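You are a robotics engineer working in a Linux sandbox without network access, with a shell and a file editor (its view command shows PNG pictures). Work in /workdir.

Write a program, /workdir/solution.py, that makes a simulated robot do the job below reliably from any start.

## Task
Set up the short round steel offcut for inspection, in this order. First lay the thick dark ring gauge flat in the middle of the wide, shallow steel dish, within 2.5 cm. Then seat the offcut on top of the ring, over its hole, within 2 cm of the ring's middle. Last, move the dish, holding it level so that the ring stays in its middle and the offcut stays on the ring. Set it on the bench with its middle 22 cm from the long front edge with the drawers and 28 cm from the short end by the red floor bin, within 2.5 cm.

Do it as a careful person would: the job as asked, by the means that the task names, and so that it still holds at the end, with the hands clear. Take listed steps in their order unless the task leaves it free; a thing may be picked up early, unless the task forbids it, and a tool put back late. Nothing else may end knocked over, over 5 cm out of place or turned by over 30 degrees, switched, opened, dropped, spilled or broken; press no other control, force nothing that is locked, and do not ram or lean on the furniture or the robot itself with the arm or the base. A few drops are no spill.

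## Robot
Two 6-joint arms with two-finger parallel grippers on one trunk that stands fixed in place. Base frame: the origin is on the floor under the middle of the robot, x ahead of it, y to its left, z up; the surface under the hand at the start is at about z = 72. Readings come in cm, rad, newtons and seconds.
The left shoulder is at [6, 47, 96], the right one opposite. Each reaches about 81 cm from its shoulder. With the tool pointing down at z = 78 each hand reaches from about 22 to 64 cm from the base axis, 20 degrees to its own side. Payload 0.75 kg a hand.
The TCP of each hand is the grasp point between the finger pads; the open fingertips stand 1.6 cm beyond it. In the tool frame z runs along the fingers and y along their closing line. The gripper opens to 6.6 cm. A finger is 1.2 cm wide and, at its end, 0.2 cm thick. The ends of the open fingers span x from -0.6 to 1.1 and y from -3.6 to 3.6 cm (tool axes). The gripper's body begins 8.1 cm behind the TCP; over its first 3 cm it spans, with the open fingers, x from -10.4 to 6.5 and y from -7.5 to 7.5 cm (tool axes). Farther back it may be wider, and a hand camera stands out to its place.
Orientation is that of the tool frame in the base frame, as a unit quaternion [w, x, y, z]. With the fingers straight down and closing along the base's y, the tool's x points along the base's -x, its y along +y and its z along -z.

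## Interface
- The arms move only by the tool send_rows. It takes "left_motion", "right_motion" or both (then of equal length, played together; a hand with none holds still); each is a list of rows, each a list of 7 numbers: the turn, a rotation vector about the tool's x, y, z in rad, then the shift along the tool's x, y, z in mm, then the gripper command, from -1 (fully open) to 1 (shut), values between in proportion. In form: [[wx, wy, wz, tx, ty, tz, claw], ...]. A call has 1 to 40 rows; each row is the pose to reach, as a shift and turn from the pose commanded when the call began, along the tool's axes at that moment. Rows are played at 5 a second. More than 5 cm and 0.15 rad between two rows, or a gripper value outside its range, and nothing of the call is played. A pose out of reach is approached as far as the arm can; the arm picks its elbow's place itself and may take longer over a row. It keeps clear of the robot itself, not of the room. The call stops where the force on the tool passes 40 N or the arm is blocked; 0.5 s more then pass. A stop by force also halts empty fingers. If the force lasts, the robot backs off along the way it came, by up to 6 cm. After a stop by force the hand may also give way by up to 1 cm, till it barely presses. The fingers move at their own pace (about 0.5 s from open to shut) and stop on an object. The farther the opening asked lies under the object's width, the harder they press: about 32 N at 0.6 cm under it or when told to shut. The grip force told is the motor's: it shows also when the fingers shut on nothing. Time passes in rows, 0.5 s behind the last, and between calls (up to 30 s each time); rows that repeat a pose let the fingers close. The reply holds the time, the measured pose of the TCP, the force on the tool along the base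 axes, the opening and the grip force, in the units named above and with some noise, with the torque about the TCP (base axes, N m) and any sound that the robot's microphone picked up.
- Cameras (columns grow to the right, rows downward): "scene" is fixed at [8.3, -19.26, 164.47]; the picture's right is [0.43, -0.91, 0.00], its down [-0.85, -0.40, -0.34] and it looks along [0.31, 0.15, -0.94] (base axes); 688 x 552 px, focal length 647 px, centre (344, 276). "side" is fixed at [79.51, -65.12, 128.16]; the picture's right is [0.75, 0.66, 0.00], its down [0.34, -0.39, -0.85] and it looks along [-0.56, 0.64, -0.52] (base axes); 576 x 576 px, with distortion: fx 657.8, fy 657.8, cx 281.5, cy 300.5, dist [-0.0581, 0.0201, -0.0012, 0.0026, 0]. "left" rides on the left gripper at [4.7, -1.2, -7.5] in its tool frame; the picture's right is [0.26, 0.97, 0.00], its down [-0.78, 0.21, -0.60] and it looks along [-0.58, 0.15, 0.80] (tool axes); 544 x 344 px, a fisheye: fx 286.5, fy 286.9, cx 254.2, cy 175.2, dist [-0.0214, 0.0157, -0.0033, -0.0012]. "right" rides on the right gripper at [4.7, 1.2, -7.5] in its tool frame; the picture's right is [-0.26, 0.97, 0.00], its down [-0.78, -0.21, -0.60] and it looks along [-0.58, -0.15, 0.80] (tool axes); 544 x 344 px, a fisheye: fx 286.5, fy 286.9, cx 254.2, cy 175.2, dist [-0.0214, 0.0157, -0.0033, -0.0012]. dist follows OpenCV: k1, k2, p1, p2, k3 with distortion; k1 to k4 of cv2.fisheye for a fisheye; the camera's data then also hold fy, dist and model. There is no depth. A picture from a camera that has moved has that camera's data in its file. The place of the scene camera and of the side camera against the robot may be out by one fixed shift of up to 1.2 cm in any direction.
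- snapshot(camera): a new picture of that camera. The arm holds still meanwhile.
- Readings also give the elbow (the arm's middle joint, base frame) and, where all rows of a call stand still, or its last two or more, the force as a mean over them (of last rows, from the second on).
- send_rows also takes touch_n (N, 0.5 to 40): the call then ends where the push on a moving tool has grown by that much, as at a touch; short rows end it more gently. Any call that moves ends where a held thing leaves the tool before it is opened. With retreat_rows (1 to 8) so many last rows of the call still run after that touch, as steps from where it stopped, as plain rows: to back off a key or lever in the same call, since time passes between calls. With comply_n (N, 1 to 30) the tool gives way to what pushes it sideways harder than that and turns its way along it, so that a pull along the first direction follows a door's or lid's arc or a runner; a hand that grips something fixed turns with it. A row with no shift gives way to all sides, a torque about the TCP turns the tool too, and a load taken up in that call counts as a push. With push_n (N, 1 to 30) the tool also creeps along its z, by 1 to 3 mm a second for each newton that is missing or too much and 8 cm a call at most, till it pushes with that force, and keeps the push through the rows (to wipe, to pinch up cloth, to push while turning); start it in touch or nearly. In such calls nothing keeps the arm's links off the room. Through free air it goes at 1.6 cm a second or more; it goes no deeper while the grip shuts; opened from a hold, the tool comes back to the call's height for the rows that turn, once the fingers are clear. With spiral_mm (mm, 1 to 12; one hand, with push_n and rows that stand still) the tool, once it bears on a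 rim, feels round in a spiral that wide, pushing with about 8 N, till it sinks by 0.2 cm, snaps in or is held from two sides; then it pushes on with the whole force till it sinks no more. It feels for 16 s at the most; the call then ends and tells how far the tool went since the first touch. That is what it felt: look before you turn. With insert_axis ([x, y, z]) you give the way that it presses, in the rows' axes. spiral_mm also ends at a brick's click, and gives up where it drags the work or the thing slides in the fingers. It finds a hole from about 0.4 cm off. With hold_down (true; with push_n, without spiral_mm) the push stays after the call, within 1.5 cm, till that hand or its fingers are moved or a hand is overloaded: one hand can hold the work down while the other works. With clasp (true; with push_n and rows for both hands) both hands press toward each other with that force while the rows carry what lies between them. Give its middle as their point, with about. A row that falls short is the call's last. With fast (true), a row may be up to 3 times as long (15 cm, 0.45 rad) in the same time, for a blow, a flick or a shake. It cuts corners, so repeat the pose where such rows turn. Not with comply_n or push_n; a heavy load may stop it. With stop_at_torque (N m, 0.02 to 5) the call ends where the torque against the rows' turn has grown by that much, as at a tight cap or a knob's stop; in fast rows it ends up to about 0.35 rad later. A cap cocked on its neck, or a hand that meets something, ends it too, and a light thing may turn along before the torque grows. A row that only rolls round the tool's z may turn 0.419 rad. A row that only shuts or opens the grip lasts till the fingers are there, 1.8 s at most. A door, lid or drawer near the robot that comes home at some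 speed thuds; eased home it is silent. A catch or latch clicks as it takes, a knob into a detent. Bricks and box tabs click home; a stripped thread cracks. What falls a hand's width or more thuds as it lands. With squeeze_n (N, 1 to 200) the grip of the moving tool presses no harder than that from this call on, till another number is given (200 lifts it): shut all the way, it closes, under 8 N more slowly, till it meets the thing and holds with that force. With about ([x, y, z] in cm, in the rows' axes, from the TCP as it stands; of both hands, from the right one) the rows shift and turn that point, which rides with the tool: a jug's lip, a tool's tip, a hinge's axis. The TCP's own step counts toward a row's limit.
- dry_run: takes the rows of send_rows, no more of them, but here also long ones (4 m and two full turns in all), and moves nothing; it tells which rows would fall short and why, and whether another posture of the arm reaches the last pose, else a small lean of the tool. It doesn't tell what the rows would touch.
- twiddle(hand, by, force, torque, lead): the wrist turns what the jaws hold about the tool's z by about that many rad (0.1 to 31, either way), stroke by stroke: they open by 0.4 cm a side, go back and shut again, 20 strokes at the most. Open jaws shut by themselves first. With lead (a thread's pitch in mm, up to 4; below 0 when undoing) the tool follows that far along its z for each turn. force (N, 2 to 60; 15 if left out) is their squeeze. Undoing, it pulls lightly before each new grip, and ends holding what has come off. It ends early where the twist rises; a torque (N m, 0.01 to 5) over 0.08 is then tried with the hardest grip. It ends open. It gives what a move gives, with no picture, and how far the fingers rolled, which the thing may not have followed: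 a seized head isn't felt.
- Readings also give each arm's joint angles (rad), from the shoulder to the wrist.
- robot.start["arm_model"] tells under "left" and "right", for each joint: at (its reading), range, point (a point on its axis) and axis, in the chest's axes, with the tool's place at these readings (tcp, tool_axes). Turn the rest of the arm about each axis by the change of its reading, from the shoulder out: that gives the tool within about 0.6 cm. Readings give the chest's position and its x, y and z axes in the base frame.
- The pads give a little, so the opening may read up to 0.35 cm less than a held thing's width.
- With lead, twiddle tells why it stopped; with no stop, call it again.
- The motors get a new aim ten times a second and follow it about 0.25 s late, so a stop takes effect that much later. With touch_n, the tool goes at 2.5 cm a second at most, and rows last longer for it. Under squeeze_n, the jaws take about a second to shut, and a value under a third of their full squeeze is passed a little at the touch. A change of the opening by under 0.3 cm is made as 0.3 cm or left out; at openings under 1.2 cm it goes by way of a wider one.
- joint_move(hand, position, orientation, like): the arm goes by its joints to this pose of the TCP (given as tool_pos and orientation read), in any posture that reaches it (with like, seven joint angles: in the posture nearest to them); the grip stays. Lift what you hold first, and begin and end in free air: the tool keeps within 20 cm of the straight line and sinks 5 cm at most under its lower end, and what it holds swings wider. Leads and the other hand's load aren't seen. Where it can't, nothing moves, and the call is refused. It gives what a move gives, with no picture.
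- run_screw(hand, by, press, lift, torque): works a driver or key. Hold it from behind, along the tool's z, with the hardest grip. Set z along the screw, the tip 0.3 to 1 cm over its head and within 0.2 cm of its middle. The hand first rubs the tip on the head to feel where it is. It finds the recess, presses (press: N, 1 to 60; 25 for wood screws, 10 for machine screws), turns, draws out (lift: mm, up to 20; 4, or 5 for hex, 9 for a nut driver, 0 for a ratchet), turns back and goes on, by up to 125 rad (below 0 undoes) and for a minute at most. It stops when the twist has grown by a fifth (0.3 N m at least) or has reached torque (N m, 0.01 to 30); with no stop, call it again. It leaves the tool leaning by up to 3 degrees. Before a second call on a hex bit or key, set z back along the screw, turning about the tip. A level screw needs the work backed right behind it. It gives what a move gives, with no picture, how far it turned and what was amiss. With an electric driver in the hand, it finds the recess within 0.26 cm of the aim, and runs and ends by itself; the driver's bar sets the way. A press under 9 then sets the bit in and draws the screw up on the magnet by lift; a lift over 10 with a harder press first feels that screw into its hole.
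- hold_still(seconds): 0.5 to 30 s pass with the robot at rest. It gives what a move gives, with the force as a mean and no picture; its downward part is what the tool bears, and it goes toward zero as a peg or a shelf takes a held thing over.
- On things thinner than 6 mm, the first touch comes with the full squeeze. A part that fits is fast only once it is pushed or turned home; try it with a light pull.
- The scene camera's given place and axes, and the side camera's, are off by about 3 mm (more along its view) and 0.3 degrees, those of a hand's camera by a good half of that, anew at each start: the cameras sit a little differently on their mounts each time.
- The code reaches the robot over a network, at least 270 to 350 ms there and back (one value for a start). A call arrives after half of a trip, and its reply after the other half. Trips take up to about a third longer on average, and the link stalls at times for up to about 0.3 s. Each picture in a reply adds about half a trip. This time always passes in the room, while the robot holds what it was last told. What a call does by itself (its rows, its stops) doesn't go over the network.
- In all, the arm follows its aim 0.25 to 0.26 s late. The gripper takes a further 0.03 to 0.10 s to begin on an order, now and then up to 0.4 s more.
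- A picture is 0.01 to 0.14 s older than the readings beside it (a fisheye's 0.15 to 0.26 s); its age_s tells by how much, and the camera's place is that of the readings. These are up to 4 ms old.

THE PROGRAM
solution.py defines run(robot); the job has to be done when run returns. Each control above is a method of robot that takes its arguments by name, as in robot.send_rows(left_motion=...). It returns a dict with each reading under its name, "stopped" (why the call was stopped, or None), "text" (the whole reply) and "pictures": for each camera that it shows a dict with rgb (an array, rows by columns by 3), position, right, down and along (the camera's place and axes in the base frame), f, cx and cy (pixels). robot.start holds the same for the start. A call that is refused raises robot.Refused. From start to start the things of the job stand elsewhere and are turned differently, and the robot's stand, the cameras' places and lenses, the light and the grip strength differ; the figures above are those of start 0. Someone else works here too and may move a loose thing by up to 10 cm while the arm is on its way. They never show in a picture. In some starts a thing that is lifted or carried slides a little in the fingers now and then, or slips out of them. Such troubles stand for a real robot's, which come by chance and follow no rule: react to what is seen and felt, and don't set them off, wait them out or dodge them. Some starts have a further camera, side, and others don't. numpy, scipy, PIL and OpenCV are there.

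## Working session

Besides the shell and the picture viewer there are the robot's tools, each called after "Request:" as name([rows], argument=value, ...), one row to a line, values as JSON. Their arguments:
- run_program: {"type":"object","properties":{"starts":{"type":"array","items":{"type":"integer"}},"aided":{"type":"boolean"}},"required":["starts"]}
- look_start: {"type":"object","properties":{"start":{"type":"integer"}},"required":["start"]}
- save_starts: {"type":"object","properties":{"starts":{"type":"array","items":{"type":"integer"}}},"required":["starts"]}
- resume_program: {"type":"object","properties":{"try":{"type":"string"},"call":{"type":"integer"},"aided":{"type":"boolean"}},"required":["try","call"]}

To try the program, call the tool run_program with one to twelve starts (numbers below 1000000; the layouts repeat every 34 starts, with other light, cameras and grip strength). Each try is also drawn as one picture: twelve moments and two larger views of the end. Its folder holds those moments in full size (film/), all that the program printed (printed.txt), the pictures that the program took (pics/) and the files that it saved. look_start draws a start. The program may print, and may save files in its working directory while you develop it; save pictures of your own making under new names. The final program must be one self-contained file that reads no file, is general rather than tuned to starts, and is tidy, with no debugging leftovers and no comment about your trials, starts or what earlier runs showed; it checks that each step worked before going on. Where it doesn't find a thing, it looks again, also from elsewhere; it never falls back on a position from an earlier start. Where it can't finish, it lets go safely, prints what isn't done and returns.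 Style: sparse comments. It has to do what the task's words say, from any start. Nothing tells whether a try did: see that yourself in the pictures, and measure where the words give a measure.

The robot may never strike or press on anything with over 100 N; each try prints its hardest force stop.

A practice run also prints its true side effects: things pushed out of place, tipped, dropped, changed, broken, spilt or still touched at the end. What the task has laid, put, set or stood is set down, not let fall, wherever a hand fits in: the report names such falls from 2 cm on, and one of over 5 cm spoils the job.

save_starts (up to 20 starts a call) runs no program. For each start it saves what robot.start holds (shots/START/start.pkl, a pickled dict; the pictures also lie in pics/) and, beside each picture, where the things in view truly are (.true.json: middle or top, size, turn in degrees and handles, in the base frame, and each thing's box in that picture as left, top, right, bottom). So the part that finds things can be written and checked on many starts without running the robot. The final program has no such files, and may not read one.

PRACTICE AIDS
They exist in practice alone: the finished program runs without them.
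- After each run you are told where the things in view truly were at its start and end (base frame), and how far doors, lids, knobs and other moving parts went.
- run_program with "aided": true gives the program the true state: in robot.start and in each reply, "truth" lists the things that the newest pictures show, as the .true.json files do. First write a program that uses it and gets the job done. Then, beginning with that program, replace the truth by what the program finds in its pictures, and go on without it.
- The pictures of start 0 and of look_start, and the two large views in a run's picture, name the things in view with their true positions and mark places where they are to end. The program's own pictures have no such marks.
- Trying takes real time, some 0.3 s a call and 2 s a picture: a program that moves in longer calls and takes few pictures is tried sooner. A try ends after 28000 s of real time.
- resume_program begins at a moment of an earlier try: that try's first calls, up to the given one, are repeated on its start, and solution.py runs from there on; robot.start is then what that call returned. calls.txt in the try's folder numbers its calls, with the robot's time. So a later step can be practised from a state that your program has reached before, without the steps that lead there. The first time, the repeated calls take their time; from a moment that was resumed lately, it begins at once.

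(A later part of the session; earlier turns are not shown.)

```bash
cd /workdir/dev; sed -n 420,860p main.py
```

```text
    def angles(self):
        heading, lean, side = Rotation.from_matrix(self.axes @ DOWN).as_euler("ZYX")
        bearing = self.bearing(self.point())
        return np.array([bearing + (heading - bearing + np.pi) % (2 * np.pi) - np.pi, -lean, side])

    def point(self, at=TCP):
        return self.read_place + self.error[3:] + at @ self.axes.T

    def bearing(self, place):
        return np.arctan2(*(place[:2] - self.shoulder[:2])[::-1])

    def forward(self, joints):
        R, t, axes, points = np.eye(3), self.chest, [], []
        for axis, point, angle in zip(self.model["axis"], self.model["point"], joints - self.model["at"]):
            axes.append(R @ axis)
            points.append(t + R @ point)
            R = R @ turn(axis * angle)
            t = points[-1] - R @ point
        tcp = t + R @ self.model["tcp"]
        jacobian = np.c_[np.cross(axes, tcp - np.array(points)), WRIST_BACK * np.array(axes)].T
        return tcp, R @ self.model["tool_axes"].T, jacobian

    def solve(self, place, axes, joints):
        for _ in range(4):
            tcp, R, J = self.forward(joints)
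            miss = np.r_[place - tcp, WRIST_BACK * turn_of(axes @ R.T)]
            joints = joints + J.T @ np.linalg.solve(J @ J.T + 0.3 * np.eye(6), miss)
        return joints

    def strain(self, place, angles, at):
        """How awkward a pose is; infinite if out of reach or too near the robot's platform."""
        R = orientation(angles)
        tcp = place - R @ at
        wrist = tcp - self.error[3:] - WRIST_BACK * turn(-self.error[:3]) @ R[:, 2] - self.shoulder
        body = tcp - self.error[3:] + BODY @ R.T
        room = np.maximum(body[:, 0] - PLATFORM_X, body[:, 2] - PLATFORM_TOP - 3).min()
        reach = np.linalg.norm(wrist)
        if reach > WRIST_REACH or np.hypot(*wrist[:2]) < 19 or room < 0.8:
            return np.inf
        return (0.05 * max(reach - 51, 25 - reach, 0) ** 2 + 0.3 * max(3.5 - room, 0) ** 2
                + 0.3 * abs(angles[0] - self.bearing(tcp)))

    def play(self, rows):
        try:
            reply = self.robot.send_rows(**{self.side + "_motion": np.array(rows, float).tolist()})
        except self.robot.Refused as refusal:
            raise Setback(f"the {self.side} arm refused a move: {refusal}") from refusal
        self.read(reply)
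        if reply["stopped"]:
            self.slack[:] = 0
            raise Setback(f"the {self.side} arm {reply['stopped']}")

    def follow(self, path):
        """Goes through poses, commanding each joint beyond its dead band the way that it moves."""
        tcp, R, _ = self.forward(self.joints)
        offset, twist = tcp - self.read_place - self.error[3:], R @ self.axes.T
        first, lead = self.joints, self.slack.copy()
        origin, frame, _ = self.forward(first + lead)
        joints, held, rows = first, first.copy(), []
        for place, axes in path:
            joints = self.solve(place + offset, twist @ axes, joints)
            moves = np.abs(joints - held) > 0.0015
            lead[moves] = (np.sign(joints - held) * DEAD_BAND / 2)[moves]
            held[moves] = joints[moves]
            tcp, R, _ = self.forward(held + lead)
            rows.append([*turn_of(frame.T @ R), *(10 * (tcp - origin) @ frame), self.claw])
        self.play(rows + rows[-1:] * 2)
        DEBUG and _LOG.append(('follow', (self.side, len(path), first, held.copy(), self.slack.copy(), lead.copy(), self.joints), None))
        stuck = np.abs(self.joints - first) < 0.003
        self.slack = np.where(stuck, np.clip(held + lead - self.joints, -DEAD_BAND / 2, DEAD_BAND / 2), lead)

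    def go(self, place, angles=None, at=TCP, pace=2.6, within=0.5, tries=2):
        """Takes the tool's point 'at' straight to a place, by so many cm a row."""
        place = np.array(place, float)
        angles = self.angles if angles is None else np.array(angles, float)
        for _ in range(6):
            start, begin = self.point(at), self.angles
            way, swing = np.linalg.norm(place - start), np.linalg.norm(angles - begin)
            if not tries or (way < within and swing < 0.02 + 0.04 * within):
                return
            count = int(max((way + swing * np.linalg.norm(at)) / pace, swing / min(0.085, 0.06 * pace))) + 1
            path = []
            for share in np.arange(1, min(count, 36) + 1) / count:
                axes = orientation(begin + share * (angles - begin))
                path.append((start + share * (place - start) - axes @ at, axes))
            self.follow(path)
            tries -= count <= 36
            DEBUG and print('  go', self.side, np.round(place, 1), np.round(np.degrees(angles)), 'miss', np.round(self.point(at) - place, 2), np.round(np.degrees(self.angles - angles), 1))

    def fingers(self, opening):
        self.claw = 1 - 2 * opening / FULL_OPENING
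        self.play([[0, 0, 0, 0, 0, 0, self.claw]] * 3)

    def back_off(self, z, pace=2.6):
        """Draws back along the fingers till the hand is that high."""
        along = self.axes[:, 2]
        if self.point()[2] < z - 1:
            self.go(self.point() + along * (z - self.point()[2]) / along[2], pace=pace, tries=1)

    def travel(self, place, angles, at=TCP):
        """Goes to a pose by way of a safe height."""
        tcp = np.array(place) - orientation(angles) @ at
        if apart(tcp, self.point()) > 3 or abs(angles[0] - self.angles[0]) > 0.3:
            self.back_off(TRAVEL_Z)
            self.go([*tcp[:2], max(tcp[2], TRAVEL_Z)], angles, tries=1)
        self.go(place, angles, at, within=1.2)

    def park(self):
        place = self.shoulder + (30, np.sign(self.shoulder[1]) * 14, 0)
        if np.linalg.norm(self.point() - place) > 5:
            self.travel(place, (self.bearing(place), 0, 0))

    def inspect(self, place):
        """A picture of this place on the bench from above, or None if the hand can't get there."""
        at = np.array([-4.2, 0.0, 17.0])
        poses = [(self.bearing(place) + swing, lean, 0) for swing in np.radians(range(-90, 91, 30)) for lean in (-0.2, 0, 0.2, 0.4)]
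        costs = [self.strain(place, angles, at) + 5 * (angles[1] + 0.2) ** 2 for angles in poses]
        if np.isinf(min(costs)):
            return None
        self.travel(place, poses[np.argmin(costs)], at)
        return self.look()

    def look(self):
        """A picture from the hand, set right by the bench map; it also corrects the hand's pose."""
        view = View(self.robot.snapshot(camera=self.side)["pictures"][self.side])
        for sign in (1, -1):
            finger = (FINGER + (0, self.opening / 2, 0)) * (1, sign, 1)
            view = view.without(self.read_place + finger @ self.read_axes.T)
        near, far = np.repeat([0.015, 0.3], 3), np.repeat([0.05, 1.0], 3)
        close = self.located is not None and np.abs(self.joints - self.located).max() < 0.5
        for spread in (near, far)[0 if close else 1:]:
            error = self.bench.locate(view, self.read_place, self.error, spread)
            self.sure = error is not None
            if self.sure:
                self.error, self.located = error, self.joints
                break
        view = view.moved(self.error, self.read_place)
        DEBUG and HOOK(self, view)
        return view


class Balance:
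    """Follows how the dish turns in the pinch, by where the hand's camera sees the ring in it."""

    PIVOT = np.array([0.0, 0.0, 1.3])

    def __init__(self, arm, view, at, ring_top):
        disc = np.mgrid[-3.2:3.2:0.2, -3.2:3.2:0.2, :1].reshape(3, -1).T
        points = ring_top + disc[np.linalg.norm(disc, axis=1) < 3.2]
        pattern = self.detail(view, points[None])[0]
        self.arm, self.at, self.pattern = arm, at, pattern[pattern != 0]
        self.points = (points[pattern != 0] - arm.point(self.PIVOT)) @ arm.axes

    @staticmethod
    def detail(view, points):
        return sample(view.free * np.tanh((blur(view.grey, 1.0) - blur(view.grey, 4.0)) / 0.1), view.project(points))

    def measure(self):
        """The droop and the dish's foot in tool axes; None if the ring isn't recognised."""
        view = self.arm.look()
        spins = np.moveaxis(np.radians(np.mgrid[-20:21, :1, -15:16]), 0, -1)[:, 0]
        points = self.points @ turn(spins.reshape(-1, 3)).transpose(0, 2, 1)
        seen = self.detail(view, self.arm.point(self.PIVOT + points))
        fit = seen @ self.pattern / (np.linalg.norm(seen, axis=1) * np.linalg.norm(self.pattern) + 1e-6)
        spin = spins.reshape(-1, 3)[fit.argmax()]
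        DEBUG and print('    droop', np.degrees(spin).round(), round(float(fit.max()), 2), len(self.pattern), self.arm.opening)
        return (spin[0], self.PIVOT + turn(spin) @ (self.at - self.PIVOT)) if fit.max() > 0.35 else None


# The job

@dataclass
class Move:
    """One hand's trip with a thing; 'at' is the middle of the thing's foot in tool axes."""
    arm: Arm
    thing: Thing
    source: np.ndarray
    target: np.ndarray
    at: np.ndarray
    take: tuple
    put: tuple
    cost: float


class Job:
    def __init__(self, robot):
        self.robot, self.bench = robot, BenchMap()
        self.arms = [Arm(robot, side, self.bench) for side in ("left", "right")]
        self.goal, self.places, self.clutter = None, {}, None

    def overview(self):
        for arm in self.arms:
            arm.park()
        scene = View(self.robot.snapshot(camera="scene")["pictures"]["scene"])
        self.bench.add(scene)
        return scene

    def measure_edge(self, poses, *where):
        """A bench edge on which two pictures of the left hand agree."""
        arm, edges = self.arms[0], []
        for place, heading in poses:
            arm.travel(place, (heading, 0, 0))
            view = arm.look()
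            if not arm.sure:
                continue
            self.bench.add(view)
            edge = find_edge(view, *where)
            if edge is None:
                continue
            for other in edges:
                if abs((edge[0] - other[0]) @ edge[1]) < 0.7:
                    return np.mean([edge, other], axis=0)
            edges.append(edge)
        raise Setback("an edge of the bench can't be made out")

    def find_goal(self):
        self.overview()
        end = self.measure_edge((((34, 8, 94), -0.2), ((38, 16, 92), 1.2), ((42, 20, 90), 1.4), ((36, 18, 94), -0.2)),
                                (28.0, 22.0), (56.0, 56.0), 1, -1)
        front = self.measure_edge((((42, 14, 89), -3.0), ((45, 18, 90), -2.9), ((42, 10, 88), -3.2), ((46, 22, 88), -2.6)),
                                  (8.0, -4.0), (34.0, 28.0), 0, 1)
        goal = np.linalg.solve([front[1], end[1]], [front[0] @ front[1] + FROM_FRONT, end[0] @ end[1] + FROM_END])
        DEBUG and print(" goal", goal)
        self.goal = np.r_[goal, BENCH_Z]

    def spot(self, view, middle, reach):
        """Notes what the view shows of the things not found yet."""
        places = self.places

        def seek(thing, holder=None, within=0.0, least=0.5):
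            if thing.name in places:
                return
            if holder is None:
                foot = thing.find(view, middle, reach, least)
            elif holder.name in places:
                seat = places[holder.name] + holder.seat * UP
                foot = thing.find(view, seat, within, least)
                foot = foot if foot is not None and apart(foot, seat) < within else None
            else:
                return
            if foot is not None:
                places[thing.name] = foot

        seek(DISH, least=0.4)
        seek(BEDDED_RING, DISH, FLOOR_R - RING_R + 0.5)
        seek(RING)
        seek(OFFCUT, RING, RING_R, 0.35)
        seek(OFFCUT, DISH, FLOOR_R - 0.5, 0.45)
        seek(OFFCUT)

    def survey(self):
        """Finds the three things, with the hands' cameras where the scene camera doesn't show them."""
        scene = self.overview()
        last, self.places = self.places, {}
        self.spot(scene, np.r_[(BENCH_LOW + BENCH_HIGH) / 2, BENCH_Z], (BENCH_HIGH - BENCH_LOW) / 2)
        aims = [place[:2] for name, place in last.items() if name not in self.places]
        aims += [(x, y) for y in (-18, -34, -50, -64, -2, 14, 28) for x in (34, 52)]
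        for aim in aims:
            if len(self.places) == 3:
                break
            aim = np.r_[aim, BENCH_Z]
            arm, other = sorted(self.arms, key=lambda arm: apart(arm.shoulder, aim))
            other.park()
            view = arm.inspect(aim)
            if view is not None:
                if arm.sure:
                    self.bench.add(view)
                self.spot(view, aim, 13)
        for thing in (DISH, RING, OFFCUT):
            if thing.name not in self.places:
                raise Setback(f"the {thing.name} can't be found")
            scene = scene.without(thing.outline(self.places[thing.name]))
        step = 0.4
        plain, seen = scene.flat(scene.plain, BENCH_LOW, tuple(((BENCH_HIGH - BENCH_LOW + (8, 0)) / step).astype(int)), step, BENCH_Z + 1)
        busy = cv2.morphologyEx((seen & (plain < 0.5)).astype(np.uint8), cv2.MORPH_OPEN, np.ones((4, 4)))
        self.clutter = BENCH_LOW + step * np.argwhere(busy)
        DEBUG and print(' survey', {t: np.round(p, 1).tolist() for t, p in self.places.items()})

    def obstacles(self, thing):
        """The ground plan of all that might be in the way of this thing."""
        mine, points = self.places[thing.name], [self.clutter]
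        for other in (DISH, RING, OFFCUT):
            foot = self.places[other.name]
            on_it = apart(foot, mine) < thing.radius and foot[2] >= mine[2]
            if not on_it and foot[2] + other.height > mine[2] + 0.5:
                points.append(other.outline(foot)[:, :2])
        return cKDTree(np.concatenate(points))

    @staticmethod
    def crowding(obstacles, thing, a, b):
        return max(thing.radius + 1.5 - obstacles.query(np.linspace(a[:2], b[:2], 20))[0].min(), 0)

    @staticmethod
    def plan(arm, thing, source, target, obstacles):
        """The easiest way for this arm to take a thing from one place to another; its cost may be infinite."""
        if thing is DISH:
            grips = [((0, side * WALL_SLOPE), side * WALL_R, side * MOST_DROOP) for side in (1, -1)]
        else:
            grips = [((lean, 0), 0, 0) for lean in np.radians(range(-30, 21, 5))]
        moves = []
        for (lean, side), wall, droop in grips:
            depth = thing.tips + 0.5 + 0.3 * abs(np.sin(lean))
            at = (0, 0, 1.1) + (0, wall, -depth) @ orientation((0, lean, side))
            fingers = np.array([(0, s * (thing.gap / 2 + out), z) for s in (1, -1) for out, z in ((0.3, 1.6), (2, -2))]) - at
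            options = []
            for foot in (source, target):
                headings = arm.bearing(foot) + np.radians(range(-120, 121, 15))
                costs = np.max([[arm.strain(foot, (h, lean, side + d), at) for h in headings] for d in {0, droop}], axis=0)
                room = obstacles.query([(foot + fingers @ orientation((h, lean, side)).T)[:, :2] for h in headings])[0]
                crowded = foot is source or foot[2] == BENCH_Z
                options.append((headings, costs + crowded * (np.maximum(2.5 - room, 0) ** 2).sum(1)))
            (takes, take_costs), (puts, put_costs) = options
            cost = take_costs[:, None] + put_costs + (0.5 if wall else 0.1) * np.abs(takes[:, None] - puts) + 12 * lean ** 2
            i, j = np.unravel_index(cost.argmin(), cost.shape)
            moves.append(Move(arm, thing, source, target, at, (takes[i], lean, side), (puts[j], lean, side), cost[i, j]))
        return min(moves, key=lambda move: move.cost)

    def route(self, thing, target):
        """The first move toward the target: straight there, or to a free place for the other hand."""
        source, obstacles = self.places[thing.name], self.obstacles(thing)

        def easiest(a, b):
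            move = min((self.plan(arm, thing, a, b, obstacles) for arm in self.arms), key=lambda move: move.cost)
            move.cost += 0.5 * self.crowding(obstacles, thing, a, b) if thing is DISH else 0
            return move

        best = easiest(source, target)
        least = best.cost
        for x in self.goal[0] + np.array([-8, -2, 4]):
            for y in (-16, -10, -4, 2):
                stop = np.array([max(x, PLATFORM_X + 13), y, BENCH_Z])
                detour = 4 + 5 * self.crowding(obstacles, thing, stop, stop) + 0.02 * (apart(source, stop) + apart(stop, target))
                if detour < least and apart(source, stop) > 5:
                    first = easiest(source, stop)
                    total = detour + first.cost + easiest(stop, target).cost
                    if total < least:
                        best, least = first, total
        if np.isinf(least):
            raise Setback(f"the {thing.name} or its place is out of reach")
        DEBUG and print('route', best.arm.side, thing.name, np.round(best.source), np.round(best.target), np.round(np.degrees([best.take, best.put])).astype(int).tolist(), round(least, 1))
        return best

    def pick(self, move):
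        arm, thing = move.arm, move.thing
        clear = thing.height - thing.tips + 1.0

        def approach(back):
            arm.go(move.source, move.take, move.at + (0, 0, back), pace=1.2, within=0.15)

        def sight(needed):
            foot = thing.find(arm.look(), move.source, 3, 0.35)
            if foot is not None:
                move.source = foot
            elif needed:
                raise Setback(f"the {thing.name} is not where it was")
            return (move.source - arm.point(move.at)) @ arm.axes

        for other in self.arms:
            if other is not arm:
                other.park()
        arm.claw = 1 - 2 * thing.gap / FULL_OPENING
        arm.travel(move.source, move.take, move.at + (0, 0, clear + 7))
        miss = sight(True)
        for _ in range(3):
            if np.hypot(*miss[:2]) > 0.5 or miss[2] > clear + 1:
                approach(clear)
                if np.hypot(*sight(True)[:2]) > 0.5:
                    approach(clear)
            approach(0)
            miss = sight(False)
            DEBUG and print('  off', np.round(miss, 2))
            if np.abs(miss).max() < 0.3:
                break
        if np.abs(miss).max() > 0.6:
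            raise Setback(f"the fingers don't get around the {thing.name}")
        move.at = move.at + miss * (1, 0, 1)
        arm.fingers(0)
        DEBUG and print("  gripped", thing.name, arm.opening)
        if not thing.held_by(arm):
            raise Setback(f"the fingers missed the {thing.name}")

    @staticmethod
    def check_hold(move):
        """Makes sure of the grip and notes how the thing lies in it; gives the picture."""
        arm, thing = move.arm, move.thing
        if not thing.held_by(arm):
            raise Setback(f"the {thing.name} slipped out")
        view = arm.look()
        foot = thing.find(view, arm.point(move.at), 1.2, 0.3)
        if foot is not None:
            DEBUG and print('  slid', np.round((foot - arm.point()) @ arm.axes - move.at, 2), arm.opening)
            move.at = (foot - arm.point()) @ arm.axes
        return view

    def convey(self, move, place, angles):
        """Takes the ring or the offcut over a place, low, but clear of the dish's rim."""
        arm, start = move.arm, move.arm.point(move.at)
        path = np.linspace(start[:2], place[:2], 41)
        near = np.flatnonzero(np.linalg.norm(path - self.places["dish"][:2], axis=1) < DISH.radius + move.thing.radius + 4)
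        if not len(near):
            legs = [(start, LOW_LIFT), (place, LOW_LIFT)]
        else:
            legs = [(start, LOW_LIFT), (path[near[0]], LOW_LIFT)] if near[0] else []
            legs += [(path[near[0]], HIGH_LIFT), (place, HIGH_LIFT)]
        for k, (xy, lift) in enumerate(legs):
            share = apart(xy, start) / max(apart(place, start), 1e-6)
            arm.go([*xy[:2], BENCH_Z + lift], arm.angles + share * (angles - arm.angles), move.at, pace=1.2 if k else 0.5, within=0.3)
            if k == 0:
                self.check_hold(move)

    def aim(self, move, holder):
        """Hovers with the held thing right over its place, on the holder as it stands now; gives that place."""
        arm, target = move.arm, move.target
        seat, offset = target, (move.thing is OFFCUT and holder is not None) * SEAT_OFFSET * orientation(move.put)[:, 1]
        for attempt in range(6):
            view = self.check_hold(move).without(move.thing.outline(arm.point(move.at)))
            if holder is not None:
                foot = holder.find(view, seat - holder.seat * UP, 3, 0.4)
                if foot is None:
                    raise Setback(f"the {holder.name} is not where it was")
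                seat = foot + holder.seat * UP
                target = seat + offset
            miss = arm.point(move.at) - target
            if np.hypot(*miss[:2]) < 0.2 + 0.1 * attempt and miss[2] < 1.5:
                return target
            if np.hypot(*miss[:2]) > 1.2:
                arm.go(target + miss[2] * UP, move.put, move.at, pace=0.8, within=0.3)
            arm.go(target + 0.9 * UP, move.put, move.at, pace=0.8, within=0.15)
        raise Setback(f"the {move.thing.name} doesn't get to its place")

    def carry(self, move):
        """Takes the dish over its place, just clear of the bench, leaning the hand to keep it level."""
        arm, view = move.arm, self.check_hold(move)
        start = arm.point(move.at)
        balance = Balance(arm, view, move.at, start + self.places["ring"] - self.places["dish"] + RING_H * UP)
        lift = LOW_LIFT if self.crowding(self.obstacles(DISH), DISH, start, move.target) > 2 else DISH_LIFT
        sign = np.sign(move.take[2])
        lean = sign * MOST_DROOP / 3
        for share in np.linspace(0, 1, int(apart(start, move.target) / 12) + 2):
            place = start + share * (move.target - start) + lift * UP
            heading = move.take[0] + share * (move.put[0] - move.take[0])
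```

```bash
cd /workdir/dev; sed -n '860,$p' main.py
```

```text
            heading = move.take[0] + share * (move.put[0] - move.take[0])
            for _ in range(3):
                arm.go(place, (heading, 0, move.take[2] + lean), move.at, pace=0.9 if apart(place, arm.point(move.at)) > 3 else 0.35, within=0.35)
                found = balance.measure()
                if found is None or not DISH.held_by(arm):
                    raise Setback("the dish has shifted in the fingers")
                droop, move.at = found
                lean, before = sign * np.clip(sign * droop, 0, MOST_DROOP), lean
                if abs(lean - before) < 0.04 and np.linalg.norm(arm.point(move.at) - place) < 0.7:
                    break

    def put(self, move, target):
        """Lowers the held thing till it stands."""
        arm = move.arm
        try:
            arm.go(target - 0.4 * UP, None, move.at, pace=0.35, tries=1)
        except Setback:
            if arm.point(move.at)[2] > target[2] + 1.5:
                raise
        DEBUG and arm.look()
        self.places[move.thing.name] = arm.point(move.at)

    def put_back(self, move):
        """Sets the held thing down where it came from, or else right below."""
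        if move.thing is not DISH:
            with suppress(Setback):
                self.convey(move, move.source, move.take)
                return self.put(move, move.source)
        with suppress(Setback):
            if move.thing.held_by(move.arm):
                self.put(move, np.r_[move.arm.point(move.at)[:2], BENCH_Z])

    def transfer(self, move, holder):
        arm, thing = move.arm, move.thing
        try:
            self.pick(move)
            if thing is DISH:
                self.carry(move)
                self.put(move, move.target)
            else:
                self.convey(move, move.target, move.put)
                self.put(move, self.aim(move, holder))
        except Setback:
            if thing.held_by(arm):
                self.put_back(move)
            raise
        finally:
            if arm.claw == 1:
                arm.fingers(thing.gap)
            arm.back_off(BENCH_Z + 9, pace=1.0)
            DEBUG and arm.look()

    def open_steps(self):
        """For each step not done: what to move, where to, onto what, and its words."""
        dish, ring, offcut = (self.places.get(name) for name in ("dish", "ring", "offcut"))

        def near(a, b, limit):
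            return a is not None and b is not None and apart(a, b) < limit

        steps = []
        if not near(ring, dish, 1.8):
            steps.append((BEDDED_RING if near(ring, dish, FLOOR_R) else RING, DISH, "lay the ring in the middle of the dish"))
        if not near(offcut, ring, 1.5):
            steps.append((OFFCUT, BEDDED_RING, "seat the offcut on the ring"))
        if not near(dish, self.goal, 1.6):
            steps.append((DISH, None, "move the dish to its place"))
        return steps

    def advance(self):
        """Looks at the bench and makes the next move; False if none is left."""
        if self.goal is None:
            self.find_goal()
        self.survey()
        for thing, holder, _ in self.open_steps():
            target = self.goal if holder is None else self.places[holder.name] + holder.seat * UP
            move = self.route(thing, target)
            self.transfer(move, holder if move.target is target else None)
            return True
        return False


def run(robot):
    job = Job(robot)
    for _ in range(ROUNDS):
        try:
            if not job.advance():
                break
        except Setback as setback:
            print(f"Looking again: {setback}.")
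            if DEBUG and 'be found' in str(setback): return
    for arm in job.arms:
        with suppress(Setback):
            arm.park()
    left = [words for _, _, words in job.open_steps()]
    print("Not done: " + "; ".join(left) + "." if left else "Done.")


DEBUG = 0
```

```bash
cd /workdir/dev; cat tail.py; cat off.py; ls /workdir/runs
```

```text
import pickle as _pk, traceback as _tb
_LOG = []
_run = run
class _Rec:
    def __init__(s, r):
        s.r = r; s.start = r.start if 'arm_model' in r.start else {**_pk.load(open('/workdir/shots/7/start.pkl', 'rb')), **r.start}
        s.Refused = r.Refused; s.n = 0; s.T = {}; s.tilt = 0; s.bench = None; s.note(s.start)
    def note(s, o):
        T = {t['name'].split()[-1]: (t['centre'], t.get('tilt')) for t in o.get('truth', []) if t['name'].split()[-1] in ('gauge', 'dish', 'offcut')}
        for t in o.get('truth', []):
            if 'bench' in t['name']: s.bench = t.get('top') or t.get('centre')
        new = {k: v for k, v in T.items() if s.T.get(k) != v}
        s.T.update(T)
        if 'dish' in T: s.tilt = max(s.tilt, T['dish'][1])
        return new
    def __getattr__(s, name):
        def call(**kw):
            o = getattr(s.r, name)(**kw); s.n += 1
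            _LOG.append((name, kw, o))
            if name == 'send_rows':
                ex = [l for l in o['text'].split('\n') if not l.startswith(('left_', 'right_', 'chest', 'clock', 'stops so far')) and 'joints allow' not in l]
                if ex or o['stopped']: print('  !! call', s.n, o['stopped'], ex)
            if name == 'snapshot': print('  [%d %s]' % (s.n, kw['camera']), s.note(o) or '')
            return o
        return call
def HOOK(arm, view):
    _LOG.append(('look', dict(side=arm.side, error=arm.error.copy(), place=arm.read_place, axes=arm.read_axes, opening=arm.opening, sure=arm.sure), None))
DEBUG = 1
def run(robot):
    import sys, io
    out = sys.stdout; sys.stdout = open('dbg.txt', 'w')
    _LOG.append(('start', {}, robot.start)); R = _Rec(robot)
    try: globals().get('experiment', _run)(R)
    except Exception: _tb.print_exc(file=sys.stdout); _tb.print_exc(limit=-1, file=out)
    try:
        T = R.T; d = lambda a, b: round(apart(a, b), 1)
        print('RESULT ring', d(T['gauge'][0], T['dish'][0]), 'offcut', d(T['gauge'][0], T['offcut'][0]), 'tilt', T['offcut'][1], 'goal', d(T['dish'][0], (R.bench[0] - 13, R.bench[1] + 72)), 'most dish tilt', R.tilt)
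    except Exception as e: print('no result', repr(e))
    sys.stdout.close(); sys.stdout = out
    _pk.dump(_LOG, open('log.pkl', 'wb'))
    for l in open('dbg.txt'):
        if not l.startswith((' ', 'plan')): print(l.rstrip()[:160])
import pickle,sys,numpy as np,cv2,importlib.util
sys.path.insert(0,'/workdir/dev')
import main as M
from util import save,grid
def log(run):
    import glob
    d=glob.glob(f'/workdir/runs/{run}*')[0]
    return pickle.load(open(d+'/log.pkl','rb'))
def views(run):
    """yields (call no, camera, corrected masked View, truth dict, look info)"""
    L=log(run); n=0; out=[]
    for k,(name,kw,o) in enumerate(L):
        if name in('start','look','follow'): continue
        n+=1
        if name!='snapshot': continue
        v=M.View(o['pictures'][kw['camera']]); info=None
        T={t['name'].split()[-1]:t for t in o.get('truth',[])}
        if kw['camera']!='scene' and k+1<len(L) and L[k+1][0]=='look':
            info=L[k+1][1]
            for s in (1,-1):
                v=v.without(info['place']+((M.FINGER+(0,info['opening']/2,0))*(1,s,1))@info['axes'].T)
            v=v.moved(info['error'],info['place'])
        out.append((n,kw['camera'],v,T,info))
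    return out
def top(v,lo,hi,z=72,step=0.12):
    lo=np.array(lo,float);shape=tuple(((np.array(hi)-lo)/step).astype(int))
    im,seen=v.flat(v.rgb,lo,shape,step,z)
    im=im*(0.45+0.55*seen[...,None])
    return im.astype(np.uint8)[::-1,::-1].copy()
003_start1
004_start1
005_start2
006_start7
007_start7
008_start7
009_start7
010_start7
011_start7
012_start7
013_start0
013_start13
013_start14
```

```bash
cd /workdir/runs/013_start0; grep -n "route" dbg.txt; awk '/route .* dish/{f=1} f' dbg.txt | head -120 | cut -c1-220
```

```text
33:route left ring [51.  3. 72.] [33. -4. 72.] [[-44, 20, 0], [-62, 20, 0]] 7.5
66:route left ring [51.  4. 72.] [33. -4. 72.] [[-44, 20, 0], [-62, 20, 0]] 7.5
117:route right ring [33. -4. 72.] [ 37. -36.  73.] [[58, 0, 0], [20, 0, 0]] 0.1
171:route right offcut [46. -7. 72.] [ 38. -36.  76.] [[30, 15, 0], [19, 15, 0]] 1.2
224:route right dish [ 37. -36.  72.] [41. 11. 72.] [[-25, 0, 18], [-31, 0, 18]] 1.7
297:route left offcut [42. 10. 76.] [42. 12. 76.] [[-46, 0, 0], [-44, 0, 0]] 0.0
333:route left offcut [42. 11. 76.] [42. 12. 76.] [[-46, 0, 0], [-44, 0, 0]] 0.0
368:route left offcut [42. 11. 76.] [42. 12. 76.] [[-46, 0, 0], [-44, 0, 0]] 0.0
route right dish [ 37. -36.  72.] [41. 11. 72.] [[-25, 0, 18], [-31, 0, 18]] 1.7
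  go right [ 32.9 -45.1  87. ] [-25.   0.  18.] miss [0.09 0.01 0.  ] [-0.2  0.3  0.2]
  go right [ 37.4 -35.9  72. ] [-25.   0.  18.] miss [-0.04  0.02  0.01] [ 0.2  0.1 -0. ]
  [117 right] 
    reg 90 64 [-2.9 -2.2  0.6] [-0.75 -1.44 -0.19] 
    find dish [ 37.4 -35.9  72. ] -> [ 37.38 -35.92] 0.92 
  go right [ 37.4 -35.9  72. ] [-25.   0.  18.] miss [ 0.23 -0.14  0.02] [-0.3 -0.  -0.1]
  go right [ 37.4 -35.9  72. ] [-25.   0.  18.] miss [ 0.03 -0.03  0.08] [0.2 0.1 0.1]
  [120 right] 
    reg 54 40 [-2.9 -2.1  1. ] [-0.93 -1.4  -0.39] 
    find dish [ 37.4 -35.9  72. ] -> [ 37.5  -36.04] 0.57 
  go right [ 37.5 -36.   72. ] [-25.   0.  18.] miss [-0.12  0.02 -0.11] [-0.1  0.1 -0.3]
  go right [ 37.5 -36.   72. ] [-25.   0.  18.] miss [0.03 0.15 0.06] [ 0.1 -0.4  0.1]
  [123 right] 
    reg 33 21 [-3.  -2.1  1.1] [-1.03 -1.41 -0.51] 
    find dish [ 37.5 -36.   72. ] -> [ 37.06 -36.  ] 0.52 
  off [ 0.28 -0.22 -0.16]
  gripped dish 0.35
  [125 right] {'gauge': ([38.4, -34.8, 74.7], 1), 'dish': ([37.9, -34.7, 74.1], 1), 'offcut': ([38.4, -34.0, 76.5], 1)}
    find dish [ 37.5 -35.9  72.2] -> [ 36.67 -35.97] 0.35 
  slid [ 0.74 -0.44 -0.14] 0.35
  go right [ 36.7 -36.   73.7] [-25.   0.  22.] miss [-0.68 -0.08 -0.34] [ 1.1 -0.2 -0.5]
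  go right [ 36.7 -36.   73.7] [-25.   0.  22.] miss [-0.1   0.09 -0.01] [ 0.8 -0.1  0.1]
  [128 right] {'gauge': ([37.7, -34.4, 74.8], 3), 'dish': ([37.1, -34.4, 74.3], 3), 'offcut': ([37.7, -33.5, 76.6], 3)}
    droop [10.  0. -5.] 0.69 668 0.32
  go right [ 36.7 -36.   73.7] [-25.   0.  28.] miss [-0.01 -0.17 -0.1 ] [-0.6  0.4 -0.4]
  [130 right] {'gauge': ([38.1, -34.7, 75.6], 2), 'dish': ([37.5, -34.6, 75.1], 2), 'offcut': ([38.0, -33.9, 77.5], 2)}
    droop [11.  0. -5.] 0.64 668 0.35
  go right [ 37.7 -24.3  73.6] [-27.   0.  29.] miss [ 0.06 -0.27 -0.17] [-0.2 -0.1 -0.5]
  [132 right] {'gauge': ([39.3, -22.8, 75.7], 3), 'dish': ([38.7, -22.7, 75.2], 3), 'offcut': ([39.2, -22.1, 77.6], 3)}
    droop [11.  0. -5.] 0.66 668 0.35
  go right [ 38.8 -12.6  73.6] [-28.   0.  29.] miss [-0.1  -0.36 -0.29] [ 0.3  0.8 -0.5]
  go right [ 38.8 -12.6  73.6] [-28.   0.  29.] miss [-0.29  0.18 -0.02] [ 0.5 -0.4  0.2]
  [135 right] {'gauge': ([40.2, -10.4, 76.2], 4), 'dish': ([39.6, -10.3, 75.6], 4), 'offcut': ([40.1, -9.7, 78.1], 4)}
    droop [11.  0. -5.] 0.64 668 0.35
  go right [39.8 -0.9 73.5] [-30.   0.  29.] miss [ 0.22 -0.51 -0.58] [-0.2  0.1 -1. ]
  go right [39.8 -0.9 73.5] [-30.   0.  29.] miss [-0.17 -0.08 -0.51] [-0.2 -0.1 -0.7]
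  [138 right] {'gauge': ([41.4, 1.8, 76.5], 6), 'dish': ([40.8, 1.9, 76.0], 6), 'offcut': ([41.3, 2.4, 78.5], 6)}
    droop [11.  0. -5.] 0.59 668 0.35
  go right [40.9 10.8 73.5] [-31.   0.  29.] miss [ 0.34 -0.21  0.17] [-0.1  0.7 -0.3]
  go right [40.9 10.8 73.5] [-31.   0.  29.] miss [-0.03  0.05 -0.04] [-0.2 -0.   0.5]
  [141 right] {'gauge': ([42.2, 13.9, 77.2], 8), 'dish': ([41.6, 14.0, 76.7], 8), 'offcut': ([42.1, 14.4, 79.2], 8)}
    droop [12.  0. -5.] 0.63 668 0.38
  go right [40.9 10.8 71.6] [-31.  -0.  29.] miss [-0.1   0.08  0.14] [-0.  -0.3 -0.1]
  [143 right] {'gauge': ([42.2, 13.9, 75.6], 7), 'dish': ([41.6, 14.1, 75.1], 7), 'offcut': ([42.1, 14.5, 77.6], 7)}
  go right [36.7  1.3 81. ] [-31.  -0.  29.] miss [0.34 0.31 0.9 ] [0.5 0.5 1.8]
  [146 right] {'gauge': ([41.9, 13.4, 74.6], 0), 'dish': ([41.5, 14.2, 74.1], 0), 'offcut': ([41.9, 13.4, 76.5], 55)}
    reg 107 45 [ 1.7 -2.5  0.5] [-1.1   0.29  0.63] wide
  go right [35.6  0.9 87. ] [-31.  -2.  35.] miss [-0.1   0.01  0.11] [0.1 0.1 0.3]
  go right [ 36. -61.  96.] [-25.   0.   0.] miss [-0.41  0.29 -0.83] [-0.3 -1.3  1.7]
  [149 scene] 
    find dish [ 41.  -17.5  72. ] -> [41.44 13.18] 0.79 
    find ring [41.4 13.2 73.4] -> [41.61 12.38] 0.73 
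    find offcut [41.6 12.4 75.9] -> [41.35 11.92] 0.16 NO
    find offcut [41.4 13.2 73.4] -> [37.1  18.53] 0.24 NO
    find offcut [ 41.  -17.5  72. ] -> [65.33 39.2 ] 0.41 NO
  go right [ 37.  -35.5  89.5] [ 20. -11.   0.] miss [ 0.11 -0.11 -0.07] [-0.  -0.  -0.5]
  [151 right] 
    reg 149 80 [-0.2 -2.7  0.9] [-0.13 -1.05 -0.04] wide
    find offcut [41.6 12.4 75.9] -> None 0 NO
    find offcut [41.4 13.2 73.4] -> None 0 NO
    find offcut [ 37.7 -35.2  72. ] -> [ 32.67 -23.04] 0.05 NO
  go right [ 33.5 -18.5  89.5] [ 46. -11.   0.] miss [ 0.06 -0.16 -0.26] [-0.5 -0.6 -0.6]
  [153 right] 
    reg 221 106 [ 0.7 -3.6  0.5] [-0.55 -0.09 -0.23] 
    find offcut [41.6 12.4 75.9] -> None 0 NO
    find offcut [41.4 13.2 73.4] -> None 0 NO
    find offcut [ 34. -18.  72.] -> [23.   -5.99] 0.04 NO
  go right [ 48.4 -20.2  89. ] [32.  0.  0.] miss [ 0.04 -0.    0.08] [ 0.4 -0.   0.1]
  [155 right] 
    reg 166 99 [-0.4 -3.8  0.1] [-0.52 -0.4  -0.12] 
    find offcut [41.6 12.4 75.9] -> [41.65 10.46] 0.4 
 survey {'dish': [41.4, 13.2, 72.0], 'ring': [41.6, 12.4, 73.4], 'offcut': [41.7, 10.5, 75.9]}
route left offcut [42. 10. 76.] [42. 12. 76.] [[-46, 0, 0], [-44, 0, 0]] 0.0
  go right [ 36. -61.  96.] [-25.   0.   0.] miss [-0.21  0.13 -0.21] [-0.1 -0.3  1.2]
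  go left [41.7 10.5 87. ] [-46.   0.   0.] miss [ 0.17  0.67 -1.2 ] [ 0.2 -1.2  1.7]
  go left [41.7 10.5 75.9] [-46.   0.   0.] miss [-0.39  0.09 -0.66] [-0.4 -1.  -0.3]
  [159 left] 
    reg 177 84 [-1.  -0.5 -2.9] [-0.23 -0.97 -0.02] wide
    find offcut [41.7 10.5 75.9] -> [41.42 12.5 ] 0.17 NO
  [160 left] 
    reg 174 91 [-1.  -0.6 -3. ] [-0.24 -0.94 -0.06] 
Looking again: the offcut is not where it was.
  go left [41.5 10.5 87. ] [-46.  -1.  -1.] miss [ 0.04 -0.07 -0.08] [0. 0. 0.]
  go left [36. 61. 96.] [25.  0.  0.] miss [-0.26  0.07 -0.3 ] [ 0.1 -0.5 -2.1]
  [163 scene] 
    find dish [ 41.  -17.5  72. ] -> [41.44 13.19] 0.79 
    find ring [41.4 13.2 73.4] -> [41.61 12.39] 0.71 
    find offcut [41.6 12.4 75.9] -> [41.37 11.92] 0.17 NO
    find offcut [41.4 13.2 73.4] -> [37.14 18.56] 0.23 NO
    find offcut [ 41.  -17.5  72. ] -> [40.43 20.91] 0.33 NO
  go left [38.7 13.5 89. ] [-46.   0.   0.] miss [ 0.22  0.31 -0.68] [ 0.1 -0.7  1.6]
  [165 left] 
    reg 177 86 [-1.  -0.6 -3. ] [-0.23 -0.92 -0.04] 
    find offcut [41.6 12.4 75.9] -> [41.34 12.69] 0.14 NO
    find offcut [41.4 13.2 73.4] -> [42.23 12.4 ] 0.21 NO
    find offcut [41.7 10.5 72. ] -> [42.82 12.18] 0.24 NO
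  go left [36. 61. 96.] [25.  0.  0.] miss [ 0.13 -0.34 -0.56] [ 0.  -1.4 -1.5]
  go right [ 33.5 -18.5  89.5] [ 46. -11.   0.] miss [ 0.08 -0.4  -0.75] [-0.2 -0.9 -1.1]
  [168 right] 
    reg 215 113 [ 0.6 -3.6  0.6] [-0.52 -0.13 -0.26] 
    find offcut [41.6 12.4 75.9] -> None 0 NO
    find offcut [41.4 13.2 73.4] -> None 0 NO
    find offcut [ 34. -18.  72.] -> [27.16 -6.6 ] 0.05 NO
  go right [ 48.4 -20.2  89. ] [32.  0.  0.] miss [-0.07  0.11 -0.05] [ 0.  -0.3  0.2]
  [170 right] 
    reg 162 84 [-0.4 -3.6  0.1] [-0.45 -0.42 -0.08] 
    find offcut [41.6 12.4 75.9] -> [41.68 10.58] 0.42 
 survey {'dish': [41.4, 13.2, 72.0], 'ring': [41.6, 12.4, 73.4], 'offcut': [41.7, 10.6, 75.9]}
route left offcut [42. 11. 76.] [42. 12. 76.] [[-46, 0, 0], [-44, 0, 0]] 0.0
  go right [ 36. -61.  96.] [-25.   0.   0.] miss [-0.27  0.2  -0.3 ] [ 0.1 -0.6  1. ]
  go left [41.7 10.6 87. ] [-46.   0.   0.] miss [ 0.11  0.63 -1.05] [ 0.1 -1.2  1.6]
  go left [41.7 10.6 75.9] [-46.   0.   0.] miss [-0.42  0.02 -0.59] [-0.3 -0.9 -0.3]
  [174 left] 
    reg 181 89 [-1.  -0.6 -3. ] [-0.23 -0.98 -0.03] 
    find offcut [41.7 10.6 75.9] -> [41.4  12.57] 0.19 NO
  [175 left] 
    reg 178 90 [-0.9 -0.6 -2.9] [-0.22 -1.02 -0.05] 
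Looking again: the offcut is not where it was.
  go left [36. 61. 96.] [25.  0.  0.] miss [-0.11 -0.08 -0.42] [ 0.1 -0.5 -1.8]
```

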